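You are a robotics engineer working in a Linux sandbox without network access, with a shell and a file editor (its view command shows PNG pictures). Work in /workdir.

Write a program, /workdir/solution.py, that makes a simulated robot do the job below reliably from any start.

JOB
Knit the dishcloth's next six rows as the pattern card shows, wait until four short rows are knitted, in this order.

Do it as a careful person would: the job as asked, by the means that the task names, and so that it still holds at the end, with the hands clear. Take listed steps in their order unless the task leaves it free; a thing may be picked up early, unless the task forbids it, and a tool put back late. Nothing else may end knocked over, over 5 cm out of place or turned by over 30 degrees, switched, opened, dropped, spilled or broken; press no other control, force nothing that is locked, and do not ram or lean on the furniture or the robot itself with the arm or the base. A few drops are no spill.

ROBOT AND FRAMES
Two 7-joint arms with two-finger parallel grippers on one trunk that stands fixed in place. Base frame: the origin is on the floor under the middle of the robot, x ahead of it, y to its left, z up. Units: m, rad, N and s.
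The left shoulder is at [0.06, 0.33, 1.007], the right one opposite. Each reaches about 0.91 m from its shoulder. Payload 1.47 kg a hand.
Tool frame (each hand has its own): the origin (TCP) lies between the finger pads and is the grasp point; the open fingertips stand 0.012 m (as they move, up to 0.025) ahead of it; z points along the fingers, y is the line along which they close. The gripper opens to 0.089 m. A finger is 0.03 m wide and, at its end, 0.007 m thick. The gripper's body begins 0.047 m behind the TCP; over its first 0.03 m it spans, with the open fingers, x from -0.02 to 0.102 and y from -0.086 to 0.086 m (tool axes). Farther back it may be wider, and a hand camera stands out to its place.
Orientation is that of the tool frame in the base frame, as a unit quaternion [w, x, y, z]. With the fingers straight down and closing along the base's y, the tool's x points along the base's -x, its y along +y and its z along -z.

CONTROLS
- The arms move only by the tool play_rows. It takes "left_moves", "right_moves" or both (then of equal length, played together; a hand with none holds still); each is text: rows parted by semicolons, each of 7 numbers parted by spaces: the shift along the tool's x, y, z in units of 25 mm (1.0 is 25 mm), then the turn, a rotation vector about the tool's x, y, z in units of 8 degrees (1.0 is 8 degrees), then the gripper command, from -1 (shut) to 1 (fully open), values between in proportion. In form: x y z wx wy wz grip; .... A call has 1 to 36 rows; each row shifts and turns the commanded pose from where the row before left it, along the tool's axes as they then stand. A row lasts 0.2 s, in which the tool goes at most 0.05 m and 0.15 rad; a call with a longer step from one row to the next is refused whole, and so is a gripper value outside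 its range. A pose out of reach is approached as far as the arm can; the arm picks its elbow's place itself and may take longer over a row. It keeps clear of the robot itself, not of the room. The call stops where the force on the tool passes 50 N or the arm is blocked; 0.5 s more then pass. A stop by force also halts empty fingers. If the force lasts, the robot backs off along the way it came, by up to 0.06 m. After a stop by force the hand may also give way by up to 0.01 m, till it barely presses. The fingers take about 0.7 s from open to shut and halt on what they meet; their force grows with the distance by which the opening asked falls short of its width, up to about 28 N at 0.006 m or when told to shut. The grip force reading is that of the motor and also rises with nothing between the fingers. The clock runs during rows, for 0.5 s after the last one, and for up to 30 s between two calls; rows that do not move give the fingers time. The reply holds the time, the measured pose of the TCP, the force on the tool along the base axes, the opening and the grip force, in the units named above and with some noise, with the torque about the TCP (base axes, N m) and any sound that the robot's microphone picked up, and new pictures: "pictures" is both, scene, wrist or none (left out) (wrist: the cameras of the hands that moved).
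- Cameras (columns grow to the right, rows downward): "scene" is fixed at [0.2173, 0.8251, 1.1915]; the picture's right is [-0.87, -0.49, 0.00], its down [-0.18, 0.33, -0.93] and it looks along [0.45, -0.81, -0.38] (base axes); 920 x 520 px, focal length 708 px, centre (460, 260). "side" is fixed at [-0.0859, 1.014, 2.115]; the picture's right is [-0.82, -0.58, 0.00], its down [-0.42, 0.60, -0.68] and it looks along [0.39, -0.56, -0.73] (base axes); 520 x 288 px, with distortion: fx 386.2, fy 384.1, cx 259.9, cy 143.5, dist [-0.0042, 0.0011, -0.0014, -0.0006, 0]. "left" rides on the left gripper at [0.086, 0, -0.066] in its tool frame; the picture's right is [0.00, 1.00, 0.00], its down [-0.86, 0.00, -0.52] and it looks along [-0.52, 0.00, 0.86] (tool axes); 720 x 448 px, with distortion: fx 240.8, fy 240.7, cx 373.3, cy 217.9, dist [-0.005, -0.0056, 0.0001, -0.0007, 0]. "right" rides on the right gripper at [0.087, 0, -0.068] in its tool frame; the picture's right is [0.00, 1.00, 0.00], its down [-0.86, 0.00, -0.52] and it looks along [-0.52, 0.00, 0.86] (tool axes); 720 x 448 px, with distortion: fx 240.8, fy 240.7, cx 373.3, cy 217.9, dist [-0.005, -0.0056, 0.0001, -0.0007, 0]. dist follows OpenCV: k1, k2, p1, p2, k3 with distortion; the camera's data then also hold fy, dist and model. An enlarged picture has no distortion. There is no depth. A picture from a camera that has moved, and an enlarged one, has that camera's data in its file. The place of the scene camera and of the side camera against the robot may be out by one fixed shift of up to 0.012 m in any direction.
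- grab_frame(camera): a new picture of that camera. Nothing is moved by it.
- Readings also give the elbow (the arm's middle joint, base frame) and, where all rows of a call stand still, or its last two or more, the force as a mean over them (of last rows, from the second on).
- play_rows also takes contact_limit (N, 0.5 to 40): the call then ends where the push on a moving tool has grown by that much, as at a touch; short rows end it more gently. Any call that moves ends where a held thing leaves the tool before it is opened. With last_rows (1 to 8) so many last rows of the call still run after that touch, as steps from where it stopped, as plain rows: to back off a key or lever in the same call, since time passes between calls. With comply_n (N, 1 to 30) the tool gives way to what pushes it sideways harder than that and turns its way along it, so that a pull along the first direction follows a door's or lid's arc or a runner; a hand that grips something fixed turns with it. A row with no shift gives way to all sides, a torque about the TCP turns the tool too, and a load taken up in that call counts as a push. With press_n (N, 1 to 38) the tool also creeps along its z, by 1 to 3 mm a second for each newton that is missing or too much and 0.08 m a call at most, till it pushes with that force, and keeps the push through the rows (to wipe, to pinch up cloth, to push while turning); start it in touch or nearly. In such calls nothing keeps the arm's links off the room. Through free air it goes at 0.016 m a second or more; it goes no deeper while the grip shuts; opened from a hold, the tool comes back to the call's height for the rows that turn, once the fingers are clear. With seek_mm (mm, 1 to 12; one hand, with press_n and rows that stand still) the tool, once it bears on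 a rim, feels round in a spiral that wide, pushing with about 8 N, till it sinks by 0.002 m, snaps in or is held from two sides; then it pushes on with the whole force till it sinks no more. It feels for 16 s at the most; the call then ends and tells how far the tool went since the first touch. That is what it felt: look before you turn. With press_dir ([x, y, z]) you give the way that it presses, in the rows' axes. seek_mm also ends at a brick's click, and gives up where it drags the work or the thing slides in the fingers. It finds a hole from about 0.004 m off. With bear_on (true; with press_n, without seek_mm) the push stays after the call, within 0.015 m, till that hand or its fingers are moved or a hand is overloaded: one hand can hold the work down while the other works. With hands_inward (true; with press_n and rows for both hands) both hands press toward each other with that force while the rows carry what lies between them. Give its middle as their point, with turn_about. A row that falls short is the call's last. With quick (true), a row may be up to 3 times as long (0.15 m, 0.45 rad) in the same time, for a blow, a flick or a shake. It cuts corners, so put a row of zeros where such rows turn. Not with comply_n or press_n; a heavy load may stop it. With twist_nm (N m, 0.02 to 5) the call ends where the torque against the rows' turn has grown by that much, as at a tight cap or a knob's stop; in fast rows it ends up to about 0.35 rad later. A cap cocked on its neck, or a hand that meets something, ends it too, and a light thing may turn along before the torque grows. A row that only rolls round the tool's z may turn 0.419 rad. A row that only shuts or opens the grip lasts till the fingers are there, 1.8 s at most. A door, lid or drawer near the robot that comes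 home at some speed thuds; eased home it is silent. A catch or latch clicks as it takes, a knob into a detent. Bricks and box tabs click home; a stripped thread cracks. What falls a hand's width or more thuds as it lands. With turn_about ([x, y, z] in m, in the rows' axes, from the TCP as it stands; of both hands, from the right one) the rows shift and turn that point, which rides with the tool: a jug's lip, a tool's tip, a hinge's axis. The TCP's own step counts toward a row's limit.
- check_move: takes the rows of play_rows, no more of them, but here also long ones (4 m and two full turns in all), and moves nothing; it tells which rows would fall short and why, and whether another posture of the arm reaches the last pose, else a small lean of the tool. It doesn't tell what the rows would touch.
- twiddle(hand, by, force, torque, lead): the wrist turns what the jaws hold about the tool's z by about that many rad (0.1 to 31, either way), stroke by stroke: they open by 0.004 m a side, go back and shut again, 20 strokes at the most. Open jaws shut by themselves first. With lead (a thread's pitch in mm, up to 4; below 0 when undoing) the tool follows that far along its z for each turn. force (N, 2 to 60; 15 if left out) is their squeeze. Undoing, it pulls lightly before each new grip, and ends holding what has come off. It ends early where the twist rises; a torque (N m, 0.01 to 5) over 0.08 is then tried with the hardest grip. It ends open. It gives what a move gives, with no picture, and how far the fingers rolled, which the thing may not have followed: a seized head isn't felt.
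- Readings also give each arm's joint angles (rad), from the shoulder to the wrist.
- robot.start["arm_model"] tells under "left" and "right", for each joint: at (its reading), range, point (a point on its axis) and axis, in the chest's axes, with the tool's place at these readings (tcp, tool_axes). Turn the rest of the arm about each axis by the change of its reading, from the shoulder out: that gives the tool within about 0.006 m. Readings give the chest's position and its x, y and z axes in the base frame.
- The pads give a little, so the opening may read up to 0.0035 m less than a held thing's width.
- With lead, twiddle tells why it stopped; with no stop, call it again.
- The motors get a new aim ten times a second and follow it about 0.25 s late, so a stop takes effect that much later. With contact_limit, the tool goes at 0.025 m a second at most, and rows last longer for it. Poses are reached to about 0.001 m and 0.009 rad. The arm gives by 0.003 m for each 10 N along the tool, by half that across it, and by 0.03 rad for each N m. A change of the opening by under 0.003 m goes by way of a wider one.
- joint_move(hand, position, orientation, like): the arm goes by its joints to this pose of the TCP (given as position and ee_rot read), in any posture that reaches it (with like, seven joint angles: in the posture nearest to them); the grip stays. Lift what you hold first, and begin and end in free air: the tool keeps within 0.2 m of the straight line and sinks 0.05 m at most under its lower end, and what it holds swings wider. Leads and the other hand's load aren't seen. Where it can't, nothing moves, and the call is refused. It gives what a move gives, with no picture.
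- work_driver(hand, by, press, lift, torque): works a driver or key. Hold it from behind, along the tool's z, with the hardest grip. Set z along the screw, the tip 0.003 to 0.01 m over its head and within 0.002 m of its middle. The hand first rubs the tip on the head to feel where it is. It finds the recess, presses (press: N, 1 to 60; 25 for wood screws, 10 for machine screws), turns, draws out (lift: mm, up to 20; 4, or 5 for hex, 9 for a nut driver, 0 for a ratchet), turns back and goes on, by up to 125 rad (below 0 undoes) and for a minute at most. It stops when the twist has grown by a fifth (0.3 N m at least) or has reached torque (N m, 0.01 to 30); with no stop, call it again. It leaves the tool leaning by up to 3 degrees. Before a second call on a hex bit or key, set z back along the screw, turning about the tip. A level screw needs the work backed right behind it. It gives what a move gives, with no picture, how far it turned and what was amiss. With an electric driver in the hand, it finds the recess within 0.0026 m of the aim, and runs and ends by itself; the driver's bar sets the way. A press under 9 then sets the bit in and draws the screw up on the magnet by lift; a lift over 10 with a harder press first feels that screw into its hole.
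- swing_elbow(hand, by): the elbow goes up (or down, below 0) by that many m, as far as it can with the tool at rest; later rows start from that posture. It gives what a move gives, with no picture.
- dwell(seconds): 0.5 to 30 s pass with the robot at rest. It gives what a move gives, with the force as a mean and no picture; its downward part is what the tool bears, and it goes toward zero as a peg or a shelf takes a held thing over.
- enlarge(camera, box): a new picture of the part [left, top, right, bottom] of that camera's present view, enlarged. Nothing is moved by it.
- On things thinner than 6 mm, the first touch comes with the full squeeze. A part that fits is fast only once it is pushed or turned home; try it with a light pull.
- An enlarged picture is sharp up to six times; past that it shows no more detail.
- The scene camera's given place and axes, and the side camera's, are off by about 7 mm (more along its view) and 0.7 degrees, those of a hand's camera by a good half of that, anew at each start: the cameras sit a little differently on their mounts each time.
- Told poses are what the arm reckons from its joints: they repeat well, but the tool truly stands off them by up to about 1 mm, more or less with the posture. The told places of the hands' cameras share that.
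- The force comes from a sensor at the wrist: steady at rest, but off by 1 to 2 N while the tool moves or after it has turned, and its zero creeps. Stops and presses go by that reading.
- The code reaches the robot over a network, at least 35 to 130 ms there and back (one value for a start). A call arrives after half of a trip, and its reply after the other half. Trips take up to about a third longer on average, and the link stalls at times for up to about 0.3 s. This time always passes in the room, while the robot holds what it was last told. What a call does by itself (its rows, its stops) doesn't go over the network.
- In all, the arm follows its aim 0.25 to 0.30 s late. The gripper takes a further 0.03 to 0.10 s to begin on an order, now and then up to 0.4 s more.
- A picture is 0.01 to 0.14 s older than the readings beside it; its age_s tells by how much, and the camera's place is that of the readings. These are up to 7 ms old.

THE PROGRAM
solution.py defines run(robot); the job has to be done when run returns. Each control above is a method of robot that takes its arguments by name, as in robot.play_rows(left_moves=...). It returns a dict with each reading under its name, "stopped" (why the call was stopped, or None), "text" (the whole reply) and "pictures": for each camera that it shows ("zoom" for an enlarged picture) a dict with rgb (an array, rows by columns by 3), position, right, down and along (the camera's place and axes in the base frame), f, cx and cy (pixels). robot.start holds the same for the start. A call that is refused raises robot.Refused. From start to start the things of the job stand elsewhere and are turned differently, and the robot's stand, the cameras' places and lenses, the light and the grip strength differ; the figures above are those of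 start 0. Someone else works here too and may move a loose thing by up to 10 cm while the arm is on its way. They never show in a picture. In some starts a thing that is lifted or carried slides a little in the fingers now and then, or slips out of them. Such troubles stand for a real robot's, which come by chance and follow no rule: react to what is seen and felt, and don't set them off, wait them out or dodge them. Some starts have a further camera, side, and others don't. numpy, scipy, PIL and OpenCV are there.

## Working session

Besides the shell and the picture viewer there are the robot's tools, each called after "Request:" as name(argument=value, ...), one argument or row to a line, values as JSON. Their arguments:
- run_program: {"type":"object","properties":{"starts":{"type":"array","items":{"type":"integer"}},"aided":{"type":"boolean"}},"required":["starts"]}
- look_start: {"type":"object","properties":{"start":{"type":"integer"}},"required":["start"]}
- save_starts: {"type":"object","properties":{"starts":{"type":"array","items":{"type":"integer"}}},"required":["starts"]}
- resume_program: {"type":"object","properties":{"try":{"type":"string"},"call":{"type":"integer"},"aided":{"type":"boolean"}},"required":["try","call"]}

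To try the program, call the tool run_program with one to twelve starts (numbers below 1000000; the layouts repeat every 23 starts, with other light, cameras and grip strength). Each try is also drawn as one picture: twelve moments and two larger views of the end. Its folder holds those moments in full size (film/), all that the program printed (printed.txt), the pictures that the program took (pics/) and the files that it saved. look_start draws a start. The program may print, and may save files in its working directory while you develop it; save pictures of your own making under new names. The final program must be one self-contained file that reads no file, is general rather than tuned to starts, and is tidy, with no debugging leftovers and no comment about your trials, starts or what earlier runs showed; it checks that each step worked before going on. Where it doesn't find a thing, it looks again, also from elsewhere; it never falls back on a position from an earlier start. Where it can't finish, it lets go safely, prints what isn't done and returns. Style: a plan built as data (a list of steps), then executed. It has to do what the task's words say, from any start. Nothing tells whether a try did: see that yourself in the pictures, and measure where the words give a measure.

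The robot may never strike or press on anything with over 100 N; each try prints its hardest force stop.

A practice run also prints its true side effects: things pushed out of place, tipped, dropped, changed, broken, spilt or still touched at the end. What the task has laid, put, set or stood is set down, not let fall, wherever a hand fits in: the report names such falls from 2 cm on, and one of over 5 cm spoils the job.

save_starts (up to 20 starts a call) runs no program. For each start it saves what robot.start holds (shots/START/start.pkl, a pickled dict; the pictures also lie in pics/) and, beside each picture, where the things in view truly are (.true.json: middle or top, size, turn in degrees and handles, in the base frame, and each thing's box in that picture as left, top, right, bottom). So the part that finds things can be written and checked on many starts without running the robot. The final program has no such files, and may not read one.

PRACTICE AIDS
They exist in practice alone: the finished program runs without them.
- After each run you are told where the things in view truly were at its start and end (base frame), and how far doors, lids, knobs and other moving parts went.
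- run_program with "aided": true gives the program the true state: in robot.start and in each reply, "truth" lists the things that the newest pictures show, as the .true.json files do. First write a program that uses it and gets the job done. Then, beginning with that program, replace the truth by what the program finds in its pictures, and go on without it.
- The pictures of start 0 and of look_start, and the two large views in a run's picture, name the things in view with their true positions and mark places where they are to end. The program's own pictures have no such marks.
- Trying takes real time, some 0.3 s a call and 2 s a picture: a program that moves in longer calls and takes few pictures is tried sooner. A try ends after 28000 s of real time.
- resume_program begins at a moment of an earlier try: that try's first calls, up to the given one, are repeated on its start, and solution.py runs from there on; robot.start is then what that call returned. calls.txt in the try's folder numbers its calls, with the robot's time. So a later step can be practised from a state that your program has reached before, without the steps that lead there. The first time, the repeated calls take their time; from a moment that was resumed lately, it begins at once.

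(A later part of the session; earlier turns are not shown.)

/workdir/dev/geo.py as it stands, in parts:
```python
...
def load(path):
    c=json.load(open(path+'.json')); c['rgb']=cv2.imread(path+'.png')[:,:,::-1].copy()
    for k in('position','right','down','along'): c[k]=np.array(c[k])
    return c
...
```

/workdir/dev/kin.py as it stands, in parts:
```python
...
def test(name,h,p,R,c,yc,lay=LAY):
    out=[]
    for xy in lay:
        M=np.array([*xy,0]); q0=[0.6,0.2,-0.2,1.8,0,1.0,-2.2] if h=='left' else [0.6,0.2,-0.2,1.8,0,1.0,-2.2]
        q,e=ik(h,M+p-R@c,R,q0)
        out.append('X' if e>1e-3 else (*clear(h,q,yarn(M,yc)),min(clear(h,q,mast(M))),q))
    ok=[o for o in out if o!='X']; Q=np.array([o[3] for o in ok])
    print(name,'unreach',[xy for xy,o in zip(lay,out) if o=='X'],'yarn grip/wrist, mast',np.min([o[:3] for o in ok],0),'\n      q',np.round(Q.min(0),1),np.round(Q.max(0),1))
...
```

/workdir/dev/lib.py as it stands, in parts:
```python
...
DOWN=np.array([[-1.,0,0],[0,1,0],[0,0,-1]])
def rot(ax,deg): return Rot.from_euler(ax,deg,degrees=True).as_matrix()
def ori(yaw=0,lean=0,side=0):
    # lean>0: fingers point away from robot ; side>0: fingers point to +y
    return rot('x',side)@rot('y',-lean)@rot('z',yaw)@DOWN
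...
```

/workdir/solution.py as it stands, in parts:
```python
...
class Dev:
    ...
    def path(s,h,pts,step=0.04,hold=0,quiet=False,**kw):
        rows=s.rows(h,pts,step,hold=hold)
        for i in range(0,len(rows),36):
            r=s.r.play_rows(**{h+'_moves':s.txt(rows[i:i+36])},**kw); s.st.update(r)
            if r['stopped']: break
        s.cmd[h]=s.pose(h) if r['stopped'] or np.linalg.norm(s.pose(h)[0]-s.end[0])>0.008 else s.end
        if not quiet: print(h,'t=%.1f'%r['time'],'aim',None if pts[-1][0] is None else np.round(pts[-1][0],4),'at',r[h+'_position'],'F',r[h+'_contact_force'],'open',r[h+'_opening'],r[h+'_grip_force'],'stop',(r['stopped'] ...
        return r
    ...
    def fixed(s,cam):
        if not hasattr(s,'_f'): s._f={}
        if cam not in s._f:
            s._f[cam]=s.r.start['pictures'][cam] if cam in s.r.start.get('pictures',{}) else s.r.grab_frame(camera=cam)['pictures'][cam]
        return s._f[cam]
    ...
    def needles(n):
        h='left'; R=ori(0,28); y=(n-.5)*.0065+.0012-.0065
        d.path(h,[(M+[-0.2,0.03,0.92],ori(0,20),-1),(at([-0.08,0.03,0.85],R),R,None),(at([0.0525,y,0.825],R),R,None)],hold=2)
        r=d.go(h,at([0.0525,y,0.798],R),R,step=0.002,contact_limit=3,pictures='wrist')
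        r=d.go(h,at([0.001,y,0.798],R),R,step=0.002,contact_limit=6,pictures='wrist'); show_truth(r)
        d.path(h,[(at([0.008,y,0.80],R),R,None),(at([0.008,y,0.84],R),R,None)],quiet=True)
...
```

```bash
cd /workdir && cat > dev/t1.py <<'EOF'
from kin import *
O=np.array([-0.002,0,0.804]); Z=np.zeros(3)
LOW=np.array([0.015,0,0.025]); UP=np.array([-0.015,0,0.025])
def T(n,h,p,R,c=Z,yc=.276): test(n,h,O+p,R,c,yc)
T('far','left',[-.12,.05,.18],ori(0,25))
T('look','left',[-.06,.05,.14],ori(0,22)); T('lookR','left',[-.06,.05,.14],ori(0,22),yc=-.18)
T('close','left',[0,.04,.06],ori(0,25))
T('yaw60','left',[-.02,.03,.075],ori(65,18))
T('side','left',[-.02,.07,.07],ori(0,20,-20))
for lean in (0,10,15):
  R=rot('y',-lean)@rot('z',90)@ori(0,25)
  T('lever%d'%lean,'left',[.01,.179,.018],R,UP); T('leverhover','left',[.0,.15,.04],R,UP)
print(np.abs(R-rot('y',-15)@rot('x',25)@rot('z',90)@DOWN).max())
for y in (.30,-.18): T('pushL','left',[-.096,y+.092,.013],ori(20,15,-20),np.array([.015,-.0065,.025]),y)
for y in (.276,-.21): T('pushR','right',[-.096,y-.092,.013],ori(-20,15,20),np.array([.015,.0065,.025]),y)
T('parkL','left',[-.16,.39,.14],ori(15,5)); T('parkR','right',[-.16,-.33,.14],ori(-15,5)); T('backR','right',[-.16,.1,.12],ori(-20,15,20))
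T('L15','left',[.0555,.094,-.0055],ori(0,28),LOW);T('L1','left',[.0555,.004,-.0055],ori(0,28),LOW)
EOF
cd dev && python t1.py
```

```text
far unreach [] yarn grip/wrist, mast [ 74 108 124] 
      q [ 0.6 -0.3 -0.2  1.8 -0.5  0.6 -2.5] [ 0.9  0.3 -0.   2.4 -0.3  0.8 -2. ]
look unreach [] yarn grip/wrist, mast [42 63 73] 
      q [ 0.5 -0.1 -0.2  1.6 -0.4  0.6 -2.7] [ 0.8  0.5 -0.1  2.3 -0.2  0.8 -2.1]
lookR unreach [] yarn grip/wrist, mast [13 34 73] 
      q [ 0.5 -0.1 -0.2  1.6 -0.4  0.6 -2.7] [ 0.8  0.5 -0.1  2.3 -0.2  0.8 -2.1]
close unreach [] yarn grip/wrist, mast [85  1 72] 
      q [ 0.5  0.2 -0.2  1.4 -0.5  0.3 -2.7] [ 0.8  0.8 -0.1  2.2 -0.2  0.7 -2.1]
yaw60 unreach [] yarn grip/wrist, mast [93 12 82] 
      q [ 0.6  0.2 -0.3  1.3 -0.3  0.5 -1.7] [ 0.9  0.8 -0.2  2.2  0.1  0.8 -1.1]
side unreach [] yarn grip/wrist, mast [ 25 -11  88] 
      q [-0.5  0.1 -0.   1.7  0.2  0.2 -3.1] [ 0.6  0.6  0.7  2.4  0.5  0.5 -2.6]
lever0 unreach [(0.675, -0.1), (0.725, 0)] yarn grip/wrist, mast [ 68 -25  28] 
      q [ 0.6  0.4 -0.4  0.8 -0.3  1.  -1.3] [ 0.8  1.1 -0.3  1.9 -0.1  1.5 -0.9]
leverhover unreach [(0.675, -0.1), (0.725, 0)] yarn grip/wrist, mast [78 -8 33] 
      q [ 0.6  0.4 -0.4  0.7 -0.3  1.1 -1.2] [ 0.9  1.1 -0.3  1.8 -0.1  1.6 -0.9]
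lever10 unreach [] yarn grip/wrist, mast [ 61 -30  41] 
      q [ 0.6  0.4 -0.5  1.  -0.4  0.8 -1.1] [ 0.9  1.  -0.3  2.  -0.1  1.3 -0.7]
leverhover unreach [] yarn grip/wrist, mast [ 68 -14  42] 
      q [ 0.7  0.3 -0.5  0.9 -0.4  0.9 -1.1] [ 0.9  1.  -0.3  2.  -0.1  1.4 -0.7]
lever15 unreach [] yarn grip/wrist, mast [ 56 -28  48] 
      q [ 0.7  0.3 -0.5  1.2 -0.5  0.7 -1. ] [ 1.   0.9 -0.4  2.1 -0.2  1.1 -0.6]
leverhover unreach [] yarn grip/wrist, mast [68 -9 45] 
      q [ 0.7  0.3 -0.5  1.1 -0.5  0.8 -1. ] [ 1.   0.9 -0.3  2.1 -0.2  1.2 -0.6]
1.1102230246251565e-16
pushL unreach [(0.575, 0), (0.575, 0.05)] yarn grip/wrist, mast [ 77 171 331] 
      q [-1.6 -0.5 -1.4  2.  -0.3  0.3 -3.1] [ 1.4  0.7  1.2  2.7  0.2  0.7 -3.1]
pushL unreach [] yarn grip/wrist, mast [ 14  37 157] 
      q [ 0.5  0.2 -0.   1.5  0.1  0.1 -2.7] [ 0.9  0.7  0.1  2.3  0.5  0.5 -1.9]
pushR unreach [] yarn grip/wrist, mast [ 34  58 145] 
      q [ 0.6  0.3 -0.   1.  -0.   0.2 -2.4] [ 0.9  1.   0.   2.2  0.3  0.7 -1.8]
pushR unreach [(0.575, -0.1)] yarn grip/wrist, mast [ 78 174 400] 
      q [-1.3 -0.4 -1.5  2.  -0.   0.3 -3.1] [ 1.4  0.5  1.   2.8  0.5  0.5 -3.1]
parkL unreach [(0.675, 0.05), (0.675, 0.1)] yarn grip/wrist, mast [125 198 279] 
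      q [ 0.3 -0.7 -1.   2.  -0.3  0.9 -3.1] [ 0.7  0.1 -0.3  2.7  0.1  1.  -2.6]
parkR unreach [(0.675, -0.1)] yarn grip/wrist, mast [396 375 375] 
      q [ 0.3 -0.7 -0.5  2.  -0.3  0.9 -3. ] [ 0.5  0.1 -0.3  2.7  0.   1.  -2.6]
backR unreach [] yarn grip/wrist, mast [ 85 130 153] 
      q [ 0.7 -0.1 -0.1  1.6 -0.1  0.4 -2.4] [ 0.9  0.5  0.1  2.5  0.3  0.6 -1.7]
L15 unreach [] yarn grip/wrist, mast [ 70 -39  10] 
      q [ 0.4  0.4 -0.3  1.3 -0.5  0.2 -2.8] [ 0.8  0.9 -0.2  2.2 -0.1  0.5 -2.2]
L1 unreach [] yarn grip/wrist, mast [146  23  36] 
      q [ 0.5  0.5 -0.3  0.9 -0.5  0.3 -2.6] [ 0.8  1.1 -0.2  2.  -0.2  0.8 -2.1]
```

```bash
cd /workdir && cat > dev/main.py <<'EOF'
"""Knit rows 30 to 35 of the round dishcloth on the flat-bed machine.

The machine is found with the hand cameras. Its parts are described in the bed's
frame: x towards the back rail, y to the left, z up, with the origin at the zero
of the needle scale, on the line of the caps of needles that are fully out.
Needle 1 is the first one left of that zero.
"""
from itertools import combinations, product

import cv2
import numpy as np
from scipy import ndimage
from scipy.optimize import least_squares
from scipy.spatial.transform import Rotation

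PLAN = [
    ("find the machine", "find_machine", {}),
    ("last needle out", "needles_out", {"count": 1}),
    ("right hold lever to II", "set_lever", {"mark": "II"}),
    ("knit across, row 30", "knit", {"way": "across", "row": 30}),
    ("knit back, row 31", "knit", {"way": "back", "row": 31}),
    ("right hold lever to I", "set_lever", {"mark": "I"}),
    ("two needles out at the right", "needles_out", {"count": 2}),
    ("knit across, short row 32", "knit", {"way": "across", "row": 32}),
    ("knit back, short row 33", "knit", {"way": "back", "row": 33}),
    ("two more needles out at the right", "needles_out", {"count": 2}),
    ("knit across, short row 34", "knit", {"way": "across", "row": 34}),
    ("knit back, short row 35", "knit", {"way": "back", "row": 35}),
    ("hands clear", "clear_hands", {}),
]

# The machine's build, in metres.
PITCH = 0.0065
ROWS = {"out": 0.0, "work": 0.0473, "rest": 0.0695}
LANES = range(-5, 21)
KNITTING = np.array([-0.052, 0.060, -0.078])
DIAL_X, DIAL_Z, DIAL_RADIUS = -0.022, 0.027, 0.025
CARRIAGE_HALF = 0.092
CARRIAGE_END = {"across": -0.185, "back": 0.276}
WALL_X, WALL_Z = -0.094, 0.014
LEVER_X = {"I": 0.001, "II": -0.012}
LEVER_Z, LEVER_WIDTH = 0.017, 0.009
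DIGITS = np.array([[0.101, -0.030, 0.001], [0.101, -0.047, 0.001], [0.101, -0.064, 0.001]])

# Gripper commands, and points of the fingertips in the tool's frame.
SHUT, FORK = -1.0, -0.5
FINGERS_HALF = 0.0065
TCP = np.zeros(3)
TOE = np.array([0.015, 0.0, 0.025])
HEEL = np.array([-0.015, 0.0, 0.025])

TRIES = 3


class Unfinished(Exception):
    """A step could not be done or confirmed."""


def attitude(yaw=0, lean=0, side=0):
    """Fingers down, turned by yaw, then pointing ahead by lean and to the left by side (degrees)."""
    return Rotation.from_euler("zxy", [yaw, side, -lean], degrees=True) * Rotation.from_euler("y", np.pi)


# Poses of a hand: where it searches from (base frame), looks from and waits (bed's frame).
SEARCH_POSES = [([0.40, 0.20, 1.02], 15), ([0.38, 0.32, 0.98], 25), ([0.38, 0.14, 1.10], 5)]
FAR_LOOKS = [([-0.12, 0.05, 0.18], attitude(0, 25)), ([-0.10, 0.02, 0.15], attitude(0, 27))]
CLOSE_LOOKS = [([0.0, 0.035, 0.07], attitude(0, 25)), ([-0.02, 0.03, 0.08], attitude(65, 18))]
LOOKS = [([-0.06, 0.05, 0.14], attitude(0, 24)), ([-0.04, 0.02, 0.12], attitude(0, 25)),
         ([-0.08, 0.07, 0.15], attitude(10, 26))]
PARK = {"left": ([-0.15, 0.39, 0.14], attitude(45, 5)), "right": ([-0.15, -0.33, 0.14], attitude(-45, 5))}


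class Frame:
    """A level frame, given in the base frame."""

    def __init__(self, origin=(0, 0, 0), yaw=0.0):
        self.origin, self.yaw = np.array(origin, float), yaw
        self.turn = Rotation.from_euler("z", yaw)

    def to_base(self, points):
        return self.turn.apply(points) + self.origin

    def from_base(self, points):
        return self.turn.inv().apply(points - self.origin)

    def shifted(self, shift, yaw=0.0):
        return Frame(self.to_base(shift), self.yaw + yaw)


class View:
    """A picture with its camera placed in a frame; mount corrects the camera's told place and axes."""

    def __init__(self, picture, frame, mount=np.zeros(6)):
        axes = Rotation.from_matrix(np.column_stack([picture[k] for k in ("right", "down", "along")]))
        self.picture = picture
        self.position = frame.from_base(picture["position"] + axes.apply(mount[:3]))
        self.axes = (frame.turn.inv() * axes * Rotation.from_rotvec(mount[3:])).as_matrix()
        self.focal = np.array([picture["f"], picture.get("fy", picture["f"])])
        self.centre = np.array([picture["cx"], picture["cy"]])

    def colours(self, blur=0.8):
        return cv2.GaussianBlur(np.asarray(self.picture["rgb"], np.float32), (0, 0), blur)

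    def project(self, points):
        seen = (np.asarray(points) - self.position) @ self.axes
        return self.centre + self.focal * seen[..., :2] / np.maximum(seen[..., 2:], 1e-3)

    def rays(self, pixels):
        flat = (np.asarray(pixels) - self.centre) / self.focal
        rays = np.concatenate([flat, np.ones_like(flat[..., :1])], -1) @ self.axes.T
        return rays / np.linalg.norm(rays, axis=-1, keepdims=True)

    def on_level(self, pixels, z):
        rays = self.rays(pixels)
        return self.position + rays * (z - self.position[2]) / rays[..., 2:]

    def sample(self, image, points):
        """The image's values at a grid of points; zero outside the picture."""
        pixels = self.project(points).astype(np.float32)
        return cv2.remap(image, pixels[..., 0], pixels[..., 1], cv2.INTER_LINEAR)


def grid(x, y, z):
    return np.stack(np.broadcast_arrays(x, y, z), -1)


def lane_y(lane):
    return (lane - 0.5) * PITCH


def blobs(mask, smallest, largest):
    """Centres and areas of the patches of a mask."""
    _, _, stats, centres = cv2.connectedComponentsWithStats(mask.astype(np.uint8))
    areas = stats[1:, cv2.CC_STAT_AREA]
    keep = (areas >= smallest) & (areas <= largest)
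    return centres[1:][keep], areas[keep]


def tealness(view):
    rgb = view.colours()
    return (rgb[..., 1:].min(-1) - rgb[..., 0]) / (rgb.max(-1) + 10)


def knitting_places(views):
    """Places within reach where two views agree on something of the knitting's blue, likeliest first."""
    def patches(view):
        r, g, b = view.colours(1.2).transpose(2, 0, 1)
        mask = (b - r > 0.3 * b + 6) & (b - g > 0.13 * b) & (g > r)
        return [(view, *patch) for patch in zip(*blobs(ndimage.binary_closing(mask, np.ones((5, 5))), 25, 3e4))]

    found = []
    for first, second in combinations([patches(view) for view in views], 2):
        for pair in product(first, second):
            across = [np.eye(3) - np.outer(view.rays(pixel), view.rays(pixel)) for view, pixel, _ in pair]
            place = np.linalg.pinv(sum(across)) @ sum(a @ seen[0].position for a, seen in zip(across, pair))
            miss = max(np.linalg.norm((view.project(place) - pixel) / view.focal) for view, pixel, _ in pair)
            if miss < 0.035 and 0.35 < place[0] < 0.75 and abs(place[1]) < 0.4 and 0.5 < place[2] < 0.95:
                found.append((min(area / view.focal.prod() for view, _, area in pair), place))
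    places = []
    for _, place in sorted(found, key=lambda item: -item[0]):
        if all(np.linalg.norm(place - other) > 0.04 for other in places):
            places.append(place)
    return places[:3]


def teal_caps(view):
    """Pixels of the teal needle caps."""
    return blobs(ndimage.binary_fill_holes(tealness(view) > 0.12), 15, 900)[0]


def nearest_sites(points):
    """For each point, the nearest place where a teal cap can stand: they alternate with white ones by tens."""
    lanes = np.array([lane_y(n) for n in range(-29, 41) if (n - 1) % 20 >= 10])
    rows = np.array(list(ROWS.values()))
    return grid(rows[np.abs(points[..., :1] - rows).argmin(-1)],
                lanes[np.abs(points[..., 1:2] - lanes).argmin(-1)], 0.0)


def match_caps(view):
    """Tell which teal cap is which: the shift and yaw of the bed in the view's frame, the sites and their pixels."""
    pixels = teal_caps(view)
    if len(pixels) < 12:
        return None
    points = view.on_level(pixels, 0.0)
    gaps = (points[:, None] - points).reshape(-1, 3)
    gaps = gaps[(np.abs(np.linalg.norm(gaps, axis=1) / PITCH - 1) < 0.35) & (gaps[:, 1] > 0)]
    if len(gaps) < 8:
        return None
    yaw = float(np.median(np.arctan2(-gaps[:, 0], gaps[:, 1])))
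    turned = Frame(yaw=yaw)
    anchors = grid(ROWS["rest"], lane_y(np.array([-1, 0, 19, 20])), 0.0)
    best_score, best = 0, None
    for z in np.arange(-0.05, 0.05, 0.001):
        points = turned.from_base(view.on_level(pixels, z))
        shifts = (points[:, None] - anchors).reshape(-1, 3)
        shifts = shifts[np.abs(shifts).max(1) < 0.064]
        placed = points - shifts[:, None]
        sites = nearest_sites(placed)
        misses = np.linalg.norm(placed - sites, axis=-1)
        scores = np.exp(-(misses / 0.0015) ** 2).sum(1)
        if scores.max(initial=0) > best_score:
            k = scores.argmax()
            near = misses[k] < 0.002
            best_score, best = scores[k], (turned.to_base(shifts[k]), yaw, sites[k][near], pixels[near])
    return best if best_score > 11 else None


def adjust(frame, sightings):
    """Fit the bed's frame and the camera's mount to caps seen from several sides; also gives the miss in pixels."""
    def misses(values):
        bed = frame.shifted(values[:3], values[3])
        return np.concatenate([(View(picture, bed, values[4:]).project(sites) - pixels).ravel()
                               for picture, sites, pixels in sightings])

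    spread = np.repeat([0.005, 0.01], 3)
    values = least_squares(lambda v: np.r_[misses(v), v[4:] / spread], np.zeros(10), loss="soft_l1", x_scale=1e-3).x
    return frame.shifted(values[:3], values[3]), values[4:], np.sqrt(np.mean(misses(values) ** 2))


def read_needles(view):
    """The row of each needle's butt, which is bluer than the tan bed around it."""
    xs = np.arange(-0.003, 0.058, 0.0005)
    rgb = view.colours()
    strips = np.array([view.sample(rgb, grid(xs[:, None], lane_y(lane) + np.linspace(-0.0015, 0.0015, 7), 0.0)).mean(1)
                       for lane in LANES])
    blueness = strips[..., 2] / (strips[..., 0] + 1)
    butt = blueness > 1.15 * np.median(blueness[:, (xs > 0.008) & (xs < 0.028)])
    state = {}
    for lane, marks in zip(LANES, butt):
        rows = [row for row in ("out", "work") if marks[np.abs(xs - ROWS[row]) < 0.002].mean() > 0.5]
        state[lane] = rows[0] if rows else "rest"
    return state


def read_carriage(view):
    """The carriage's place along the bed, from the teal ring round its dial, or None."""
    ys = np.arange(-0.45, 0.45, 0.0005)
    angles = np.radians(np.arange(-70, 71, 4)) + np.arctan2(view.position[1] - ys, view.position[0] - DIAL_X)[:, None]
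    teal = np.clip(tealness(view) / 0.2, 0, 1)
    ring = grid(DIAL_X + DIAL_RADIUS * np.cos(angles), ys[:, None] + DIAL_RADIUS * np.sin(angles), DIAL_Z)
    scores = np.max([view.sample(teal, ring + [0, 0, dz]).mean(1) for dz in np.linspace(-0.002, 0.002, 5)], 0)
    return float(ys[scores > 0.95 * scores.max()].mean()) if scores.max() > 0.6 else None


class Arm:
    """One arm, moved along straight lines between poses."""

    def __init__(self, robot, hand):
        self.robot, self.hand = robot, hand
        self.reply = robot.start
        self.frame = Frame()
        self.grip = SHUT
        self.first_pose = self.pose()
        self.first_view = View(robot.start["pictures"][hand], Frame())
        self.elbow_height = self.reading("elbow")[2]

    def reading(self, name):
        return np.array(self.reply[f"{self.hand}_{name}"], float)

    def pose(self):
        return self.reading("position"), Rotation.from_quat(np.roll(self.reading("ee_rot"), -1))

    def where(self, point=TCP):
        position, turn = self.pose()
        return self.frame.from_base(position + turn.apply(point))

    def rows(self, poses, point, step):
        position, turn = self.pose()
        rows = []
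        for place, stance in poses:
            goal_turn = turn if stance is None else self.frame.turn * stance
            goal = self.frame.to_base(place) - goal_turn.apply(point)
            spin = (turn.inv() * goal_turn).as_rotvec()
            count = int(np.ceil(max(np.linalg.norm(goal - position) / step, np.linalg.norm(spin) / 0.12, 1)))
            for _ in range(count):
                rows.append(np.r_[turn.inv().apply(goal - position) / 0.025, np.degrees(spin) / 8] / count)
                turn = turn * Rotation.from_rotvec(spin / count)
            position = goal
        return rows + [np.zeros(6)] * 2

    def play(self, poses, point, step, **options):
        rows = [" ".join(f"{v:.5f}" for v in (*row, self.grip)) for row in self.rows(poses, point, step)]
        for first in range(0, len(rows), 36):
            self.reply = self.robot.play_rows(**{f"{self.hand}_moves": "; ".join(rows[first:first + 36])}, **options)
            if self.reply["stopped"]:
                break
        return self.where(point) - poses[-1][0]

    def travel(self, *poses, point=TCP):
        """Carry a point of the tool through free air."""
        miss = np.linalg.norm(self.play(poses, point, 0.03))
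        if self.reply["stopped"] or miss > 0.015:
            raise Unfinished(f"the {self.hand} hand did not get where it was sent")

    def feel(self, place, stance, point, limit, step=0.002):
        """Move slowly, stopping at a push of limit newtons; gives the point's offset from the place."""
        return self.play([(place, stance)], point, step, contact_limit=limit)

    def raise_elbow(self):
        sunk = self.elbow_height - self.reading("elbow")[2]
        if sunk > 0.04:
            self.reply = self.robot.swing_elbow(hand=self.hand, by=float(sunk))

    def zoom(self, place, half_width):
        """An enlarged picture round a place, from this hand's camera."""
        position, turn = self.pose()
        first_position, first_turn = self.first_pose
        view = self.first_view
        spot = first_position + (first_turn * turn.inv()).apply(self.frame.to_base(place) - position)
        size = np.array(view.picture["rgb"].shape[1::-1])
        depth = (spot - view.position) @ view.axes[:, 2]
        half = size * np.clip(view.focal[0] * half_width / depth / size[0], 1 / 12, 1 / 2)
        middle = np.clip(view.project(spot), half, size - half)
        box = [int(v) for v in (*(middle - half), *(middle + half))]
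        return self.robot.enlarge(camera=self.hand, box=box)["pictures"]["zoom"]


class Knitter:
    """The steps of the plan. The left hand looks and does the fine work; each hand pushes the carriage one way."""

    def __init__(self, robot):
        self.robot = robot
        self.left, self.right = Arm(robot, "left"), Arm(robot, "right")
        self.bed = None
        self.mount = np.zeros(6)
        self.needles = {}
        self.carriage = None
        self.lever = "I"

    def use_frame(self, frame):
        self.left.frame = self.right.frame = frame

    def view(self, place, half_width):
        return View(self.left.zoom(place, half_width), self.left.frame, self.mount)

    def needle_view(self, half_width=0.12):
        return self.view([0.035, 0.035, 0.0], half_width)

    def searches(self):
        """Sets of pictures to seek the knitting in: those at hand, then new ones from other poses."""
        cameras = ("left", "right", "scene")
        yield [self.robot.start["pictures"][camera] for camera in cameras]
        for (x, y, z), lean in SEARCH_POSES:
            self.use_frame(Frame())
            self.left.travel(([x, y, z], attitude(0, lean)))
            self.right.travel(([x, -y, z], attitude(0, lean)))
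            yield [self.robot.grab_frame(camera=camera)["pictures"][camera] for camera in cameras]

    def sight_caps(self, pose, half_width):
        """Look at the caps from a pose and move the working frame onto them."""
        self.left.travel(pose)
        view = self.needle_view(half_width)
        match = match_caps(view)
        if match is None:
            return None
        shift, yaw, sites, pixels = match
        self.use_frame(self.left.frame.shifted(shift, yaw))
        return view.picture, sites, pixels

    def measure_bed(self, knitting):
        """Confirm from afar that the bed is over this knitting, then measure it from close by."""
        self.use_frame(Frame(knitting - KNITTING))
        for arm in (self.left, self.right):
            x, y, z = arm.where()
            arm.travel(([min(x, -0.15), y, max(z, 0.14)], None))
        self.right.travel(PARK["right"])
        if not any(self.sight_caps(pose, 0.16) for pose in FAR_LOOKS):
            return False
        for look in LOOKS:
            offset = np.subtract(look[0], LOOKS[0][0]) / 2
            poses = [(place + offset, stance) for place, stance in CLOSE_LOOKS] + [look]
            sightings = [self.sight_caps(pose, 0.125) for pose in poses]
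            if all(sightings):
                bed, mount, miss = adjust(self.left.frame, sightings)
                if miss < 1.5:
                    self.bed, self.mount = bed, mount
                    self.use_frame(bed)
                    return True
        return False

    def find_carriage(self, near):
        """Find the carriage along the bed, trying first where it should be."""
        for look in LOOKS:
            self.left.travel(look)
            for y in (near, 0.3, 0.1, -0.1, -0.3):
                self.carriage = read_carriage(self.view([DIAL_X, y, DIAL_Z], 0.07 if y == near else 0.14))
                if self.carriage is not None:
                    return
        raise Unfinished("the carriage is not to be seen")

    def see_needles(self, good):
        """Read the needles, from further poses while the reading is not a good one."""
        for look in LOOKS:
            self.left.travel(look)
            self.needles = read_needles(self.needle_view())
            if good():
                return True
        return False

    def lanes(self, row):
        return [lane for lane in LANES if self.needles[lane] == row]

    def find_machine(self):
        places = (place for pictures in self.searches()
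                  for place in knitting_places([View(picture, Frame()) for picture in pictures]))
        if not any(self.measure_bed(place) for place in places):
            raise Unfinished("the needle bed is not to be seen")

        def one_left_in_work():
            out = self.lanes("out")
            return out and out[-1] - out[0] + 1 == len(out) and self.lanes("work") == [out[-1] + 1]

        if not self.see_needles(one_left_in_work):
            raise Unfinished("the needles do not stand as the card's first step needs them")
        self.find_carriage(CARRIAGE_END["back"])

    def needles_out(self, count):
        """Push the rightmost working needles out to hold."""
        chosen = self.lanes("work")[:count]
        wanted = {**self.needles, **dict.fromkeys(chosen, "out")}
        if self.carriage - CARRIAGE_HALF < lane_y(chosen[-1]) + 0.07:
            raise Unfinished("the carriage is not clear at the left")
        y = np.mean([lane_y(lane) for lane in chosen])
        if wanted.get(chosen[-1] + 1) == "work":
            y = lane_y(chosen[-1]) + 0.0012 - FINGERS_HALF
        for _ in range(TRIES):
            self.push_butts(y)
            if self.see_needles(lambda: self.needles == wanted):
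                return
            if any(self.needles[lane] != wanted[lane] for lane in LANES if lane not in chosen):
                raise Unfinished("another needle is out of its place")
            y += 0.001 if self.needles[chosen[-1]] != "out" else -0.001
        raise Unfinished("the needles did not come fully out")

    def push_butts(self, y):
        """Set the shut fingertips down behind the working butts and draw them to the front."""
        arm, stance = self.left, attitude(0, 28)
        behind, front, low = ROWS["work"] + 0.008, ROWS["out"] + 0.0025, -0.0055
        arm.raise_elbow()
        arm.travel(([0.03, y, 0.03], stance), point=TOE)
        arm.feel([behind, y, 0.008], stance, TOE, 3, step=0.004)
        miss = arm.feel([behind, y, low], stance, TOE, 3)
        if abs(miss[1]) < 0.0012 and miss[2] < 0.003:
            arm.feel([front, y, low], stance, TOE, 5)
        x = min(arm.where(TOE)[0] + 0.005, behind)
        arm.travel(([x, y, low + 0.003], stance), ([x, y, 0.02], stance), ([0.0, y, 0.05], stance), point=TOE)

    def set_lever(self, mark):
        """Slide the right hold lever to a mark, with its knob between the parted fingers."""
        arm, stance = self.left, attitude(90, 10, 25)
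        start, goal = LEVER_X[self.lever], LEVER_X[mark]
        way = np.sign(goal - start)
        for _ in range(TRIES):
            y = self.carriage - CARRIAGE_HALF - 0.005
            arm.raise_elbow()
            arm.grip = FORK
            arm.travel(([-0.04, 0.05, 0.07], attitude(70, 18, 10)), ([start, y - 0.025, 0.04], stance), point=HEEL)
            play = (arm.reading("opening") - LEVER_WIDTH) / 2
            arm.feel([start, y - 0.01, 0.032], stance, HEEL, 3, step=0.004)
            done = False
            if np.linalg.norm(arm.feel([start, y, LEVER_Z], stance, HEEL, 3)) < 0.003:
                arm.feel([goal + way * (play + 0.003), y, LEVER_Z], stance, HEEL, 8, step=0.001)
                home = abs(arm.where(HEEL)[0] - way * play - goal) < 0.004
                done = home and ("click" in arm.reply["text"] or np.linalg.norm(arm.reading("contact_force")) > 2)
            x = goal if done else np.clip(arm.where(HEEL)[0], LEVER_X["II"], LEVER_X["I"])
            arm.feel([x, *arm.where(HEEL)[1:]], stance, HEEL, 8)
            arm.travel(([x, y - 0.025, 0.045], stance), point=HEEL)
            arm.grip = SHUT
            arm.travel(([-0.04, 0.05, 0.07], attitude(70, 18, 10)), point=HEEL)
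            self.find_carriage(self.carriage)
            if done:
                self.lever = mark
                return
        raise Unfinished("the lever did not go to its mark")

    def knit(self, way, row):
        """Push the carriage over the needles and the row counter, then check all three."""
        goal = CARRIAGE_END[way]
        wanted = dict(self.needles)
        if way == "across" and self.lever == "II":
            wanted.update(dict.fromkeys(self.lanes("out"), "work"))
        for _ in range(TRIES):
            self.push_carriage(goal)
            self.find_carriage(goal)
            if np.sign(goal) * (goal - self.carriage) < 0.012:
                break
        else:
            raise Unfinished("the carriage did not get to the end of the row")
        if not self.see_needles(lambda: self.needles == wanted):
            raise Unfinished("the needles do not stand as they should after the row")
        self.view(DIGITS[1], 0.04)

    def push_carriage(self, goal):
        """Push on the carriage's side wall with the shut fingers of the hand on that side."""
        arm, side = (self.left, 1) if goal < self.carriage else (self.right, -1)
        (front, _, height), _ = PARK["left"]
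        gate = ([front, 0.08, height], attitude(15, 10))
        self.left.travel(gate, PARK["left"])
        arm.raise_elbow()
        stance = attitude(45 * side, 15, -20 * side)
        corner = TOE - [0, side * FINGERS_HALF, 0]
        start = self.carriage + side * (CARRIAGE_HALF + 0.02)
        arm.travel(([WALL_X, start, 0.05], stance), point=corner)
        if np.linalg.norm(arm.feel([WALL_X, start, WALL_Z], stance, corner, 4, step=0.005)) < 0.005:
            arm.feel([WALL_X, goal + side * CARRIAGE_HALF, WALL_Z], stance, corner, 30, step=0.016)
        y = arm.where(corner)[1] + side * 0.015
        arm.travel(([WALL_X, y, WALL_Z + 0.005], stance), ([WALL_X, y, 0.06], stance), point=corner)
        if arm is self.right:
            arm.travel(([front, y - 0.05, height], PARK["right"][1]), PARK["right"])
        self.left.travel(gate)

    def clear_hands(self):
        """Lift each hand straight up, bring it in front of the bed and put it aside."""
        for arm in (self.right, self.left) if self.right.where()[1] > 0 else (self.left, self.right):
            (front, _, height), _ = PARK[arm.hand]
            x, y, z = arm.where()
            arm.travel(([x, y, max(z, 0.07)], None), ([min(x, front), y, height], None), PARK[arm.hand])


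def run(robot):
    knitter = Knitter(robot)
    for index, (name, action, arguments) in enumerate(PLAN):
        try:
            getattr(knitter, action)(**arguments)
        except (Unfinished, robot.Refused) as trouble:
            print(f"Stopped at '{name}': {trouble}.")
            print("Not done:", "; ".join(step[0] for step in PLAN[index:]))
            try:
                if knitter.bed is not None:
                    knitter.clear_hands()
            except (Unfinished, robot.Refused) as further:
                print(f"The hands are not clear: {further}.")
            return
    print("Rows 30 to 35 are knitted.")
EOF
cat > dev/hooks.py <<'EOF'


# ---- development hooks (not part of the final program)
import os, pickle, time
np.set_printoptions(precision=1, suppress=True, linewidth=200)
LOG=[]
def log(*a):
    LOG.append(' '.join(str(x) for x in a)); open('log.txt','w').write('\n'.join(LOG)+'\n')
TR={}
def upd(r):
    for t in r.get('truth') or []: TR[t['name']]=t
_play=Arm.play
def play(s,poses,point,step,**o):
    m=_play(s,poses,point,step,**o); r=s.reply
    log('  ',s.hand[0],'t=%.1f'%r['time'],'feel' if o else 'go  ',np.array(poses[-1][0])*1000,'miss',m*1000,'F',s.reading('contact_force'),'q',s.reading('joint angles'),'ez %.2f'%s.reading('elbow')[2],(r['stopped'] or '')[:60],[l for l in r['text'].split('\n') if 'heard' in l] or '')
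    return m
Arm.play=play
_re=Arm.raise_elbow
def re_(s):
    z=s.reading('elbow'); p=s.where(); _re(s)
    if abs(s.reading('elbow')-z).max()>0: log('   elbow',s.hand,z*1000,s.reading('elbow')*1000,'tool moved',(s.where()-p)*1000,s.reading('joint angles'),s.reply['time'])
Arm.raise_elbow=re_
VIEWS=[]
_view=Knitter.view
def view(s,place,hw):
    v=_view(s,place,hw); VIEWS.append(dict(place=list(place),hw=hw,picture={k:x for k,x in v.picture.items() if k!='rgb'},origin=s.left.frame.origin,yaw=s.left.frame.yaw,mount=s.mount,step=STEP[0],png=cv2.imencode('.png',np.asarray(v.picture['rgb']))[1]))
    pickle.dump(VIEWS,open('views.pkl','wb')); return v
Knitter.view=view
def wrap(name,show):
    f=globals()[name]
    def g(*a,**k):
        r=f(*a,**k); log(name,'view',len(VIEWS)-1,None if r is None else show(r)); return r
    globals()[name]=g
wrap('knitting_places',lambda r:[p*1000 for p in r])
wrap('match_caps',lambda r:(r[0]*1000,round(np.degrees(r[1]),2),len(r[2])))
wrap('adjust',lambda r:(r[0].origin*1000,round(np.degrees(r[0].yaw),2),r[1]*1000,round(r[2],2)))
wrap('read_needles',lambda r:''.join(x[0] for x in r.values()))
wrap('read_carriage',lambda r:round(r*1000,1))
if 'read_counter' in globals(): wrap('read_counter',lambda r:r)
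STEP=[0]
for a in {p[1] for p in PLAN}:
    def mk(a,f):
        def g(s,**k):
            STEP[0]+=1; t=time.time(); log('STEP',a,k); f(s,**k); log('   real %.0f s'%(time.time()-t))
        return g
    setattr(Knitter,a,mk(a,getattr(Knitter,a)))
EOF
cat dev/main.py dev/hooks.py > solution.py
cat > dev/t2.py <<'EOF'
import sys,pickle,time; sys.path.insert(0,'dev')
from main import *
MS=[(.675,-.05),(.575,0),(.625,.1),(.625,-.05),(.575,-.1),(.575,.05),(.625,-.05),(.625,.05),(.675,-.05),(.625,-.05),(.675,.05),(.625,-.05)]
for s in range(12):
    st=pickle.load(open(f'shots/{s}/start.pkl','rb')); t=time.time()
    P=knitting_places([View(st['pictures'][c],Frame()) for c in ('left','right','scene')])
    print(s,[np.round((p-KNITTING-[MS[s][0]-.002,MS[s][1],.804])*1000).tolist() for p in P],round(time.time()-t,2))
import geo
for i in (19,22,24,26,29,32,35):
    c=geo.load('runs/004_start3/pics/%03d_zoom'%i); t=time.time(); m=match_caps(View(c,Frame([.623+.02,-.05-.03,.804+.02])))
    print(i,m and (np.round(m[0]*1000,1),round(np.degrees(m[1]),2),len(m[2])),round(time.time()-t,2))
EOF
python dev/t2.py
```

```text
0 [[13.0, -10.0, -20.0], [-35.0, 23.0, 52.0], [-10.0, -41.0, 17.0]] 0.06
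1 [[3.0, 9.0, -31.0], [-28.0, 42.0, 62.0], [-12.0, -32.0, 20.0]] 0.04
2 [[-16.0, -11.0, 21.0]] 0.04
3 [[-2.0, 4.0, 1.0]] 0.04
4 [[3.0, 4.0, -11.0], [-24.0, -21.0, 25.0]] 0.04
5 [[3.0, 2.0, -6.0], [-29.0, 15.0, 50.0]] 0.04
6 [[-1.0, 5.0, 8.0]] 0.04
7 [[-4.0, -5.0, 6.0]] 0.04
8 [[5.0, 4.0, 2.0]] 0.04
9 [[-6.0, -4.0, 16.0]] 0.04
10 [[19.0, -17.0, -15.0]] 0.04
11 [[-5.0, -1.0, 12.0]] 0.04
19 (array([-26.3,  30.1, -15. ]), np.float64(0.44), 15) 0.04
22 (array([-26.7,  29.6, -17. ]), np.float64(0.47), 20) 0.04
24 (array([-26.5,  28.9, -19. ]), np.float64(0.89), 20) 0.04
26 (array([-24.4,  26.9, -16. ]), np.float64(0.33), 18) 0.04
29 (array([-23. ,  23.8, -16. ]), np.float64(0.46), 15) 0.04
32 (array([-23. ,  24.2, -16. ]), np.float64(0.51), 15) 0.04
35 (array([-26.5,  29.4, -15. ]), np.float64(0.51), 15) 0.04
```

Request:
run_program(
  starts=[0],
  aided=true,
)

```text
start 0: the program ran to its end; ended at 363 s after 132 calls; force stops 0; side effects: none; picture: runs/012_start0/film.png
truly, at the start (base frame, m): knitting machine middle [0.675, -0.05, 0.736], turned -90.0 degrees; fortieth right needle middle [0.705, -0.307, 0.795], slid to 0.0 (shut 0.0, open 0.07); forty-first right needle middle [0.705, -0.313, 0.795], slid to 0.0 (shut 0.0, open 0.07); thirty-ninth right needle middle [0.705, -0.3, 0.795], slid to 0.0 (shut 0.0, open 0.07); forty-second right needle middle [0.705, -0.32, 0.795], slid to 0.0 (shut 0.0, open 0.07); thirty-eighth right needle middle [0.705, -0.294, 0.795], slid to 0.0 (shut 0.0, open 0.07); forty-third right needle middle [0.705, -0.326, 0.795], slid to 0.0 (shut 0.0, open 0.07); thirty-seventh right needle middle [0.706, -0.287, 0.795], slid to 0.0 (shut 0.0, open 0.07); forty-fourth right needle middle [0.705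, -0.333, 0.795], slid to 0.0 (shut 0.0, open 0.07); thirty-sixth right needle middle [0.706, -0.281, 0.795], slid to 0.0 (shut 0.0, open 0.07); forty-fifth right needle middle [0.705, -0.339, 0.795], slid to 0.0 (shut 0.0, open 0.07); thirty-fifth right needle middle [0.706, -0.274, 0.795], slid to 0.0 (shut 0.0, open 0.07); forty-sixth right needle middle [0.705, -0.346, 0.795], slid to 0.0 (shut 0.0, open 0.07); thirty-fourth right needle middle [0.706, -0.268, 0.795], slid to 0.0 (shut 0.0, open 0.07); forty-seventh right needle middle [0.705, -0.352, 0.795], slid to 0.0 (shut 0.0, open 0.07); thirty-third right needle middle [0.706, -0.261, 0.795], slid to 0.0 (shut 0.0, open 0.07)
truly, at the end (base frame, m): knitting machine middle [0.675, -0.05, 0.736], turned -90.0 degrees; stitch dial middle [0.651, 0.222, 0.834], turned to 120.0 degrees (shut 0.0, open 240.0); carriage middle [0.644, 0.222, 0.813], slid to -0.2721 (shut -0.44, open 0.44); carriage handle middle [0.687, 0.222, 0.861], turned to 0.0 degrees (shut 0.0, open 80.0); left hold lever middle [0.687, 0.301, 0.805], slid to 0.0 (shut 0.0, open 0.013); left slip lever middle [0.713, 0.321, 0.816], slid to 0.0 (shut 0.0, open 0.013); fifty-second right needle middle [0.705, -0.385, 0.795], slid to 0.0 (shut 0.0, open 0.07); fifty-first right needle middle [0.705, -0.378, 0.795], slid to 0.0 (shut 0.0, open 0.07); fifty-third right needle middle [0.705, -0.391, 0.795], slid to 0.0 (shut 0.0, open 0.07); fiftieth right needle middle [0.705, -0.372, 0.795], slid to 0.0 (shut 0.0, open 0.07); fifty-fourth right needle middle [0.705, -0.398, 0.795], slid to 0.0 (shut 0.0, open 0.07); forty-ninth right needle middle [0.705, -0.365, 0.795], slid to 0.0 (shut 0.0, open 0.07); fifty-fifth right needle middle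 [0.705, -0.404, 0.795], slid to 0.0 (shut 0.0, open 0.07); sixtieth left needle middle [0.706, 0.337, 0.795], slid to 0.0 (shut 0.0, open 0.07); forty-eighth right needle middle [0.705, -0.359, 0.795], slid to 0.0 (shut 0.0, open 0.07); sixty-first left needle middle [0.706, 0.343, 0.795], slid to 0.0 (shut 0.0, open 0.07)
truly, parts that move: fortieth right needle slides from 0 (shut) to 70 (open) mm: 0 at the start, 0 to 0 on the way, 0 at the end; forty-first right needle slides from 0 (shut) to 70 (open) mm: 0 at the start, 0 to 0 on the way, 0 at the end; thirty-ninth right needle slides from 0 (shut) to 70 (open) mm: 0 at the start, 0 to 0 on the way, 0 at the end; forty-second right needle slides from 0 (shut) to 70 (open) mm: 0 at the start, 0 to 0 on the way, 0 at the end; thirty-eighth right needle slides from 0 (shut) to 70 (open) mm: 0 at the start, 0 to 0 on the way, 0 at the end; forty-third right needle slides from 0 (shut) to 70 (open) mm: 0 at the start, 0 to 0 on the way, 0 at the end; thirty-seventh right needle slides from 0 (shut) to 70 (open) mm: 0 at the start, 0 to 0 on the way, 0 at the end; forty-fourth right needle slides from 0 (shut) to 70 (open) mm: 0 at the start, 0 to 0 on the way, 0 at the end
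Rows 30 to 35 are knitted.
```

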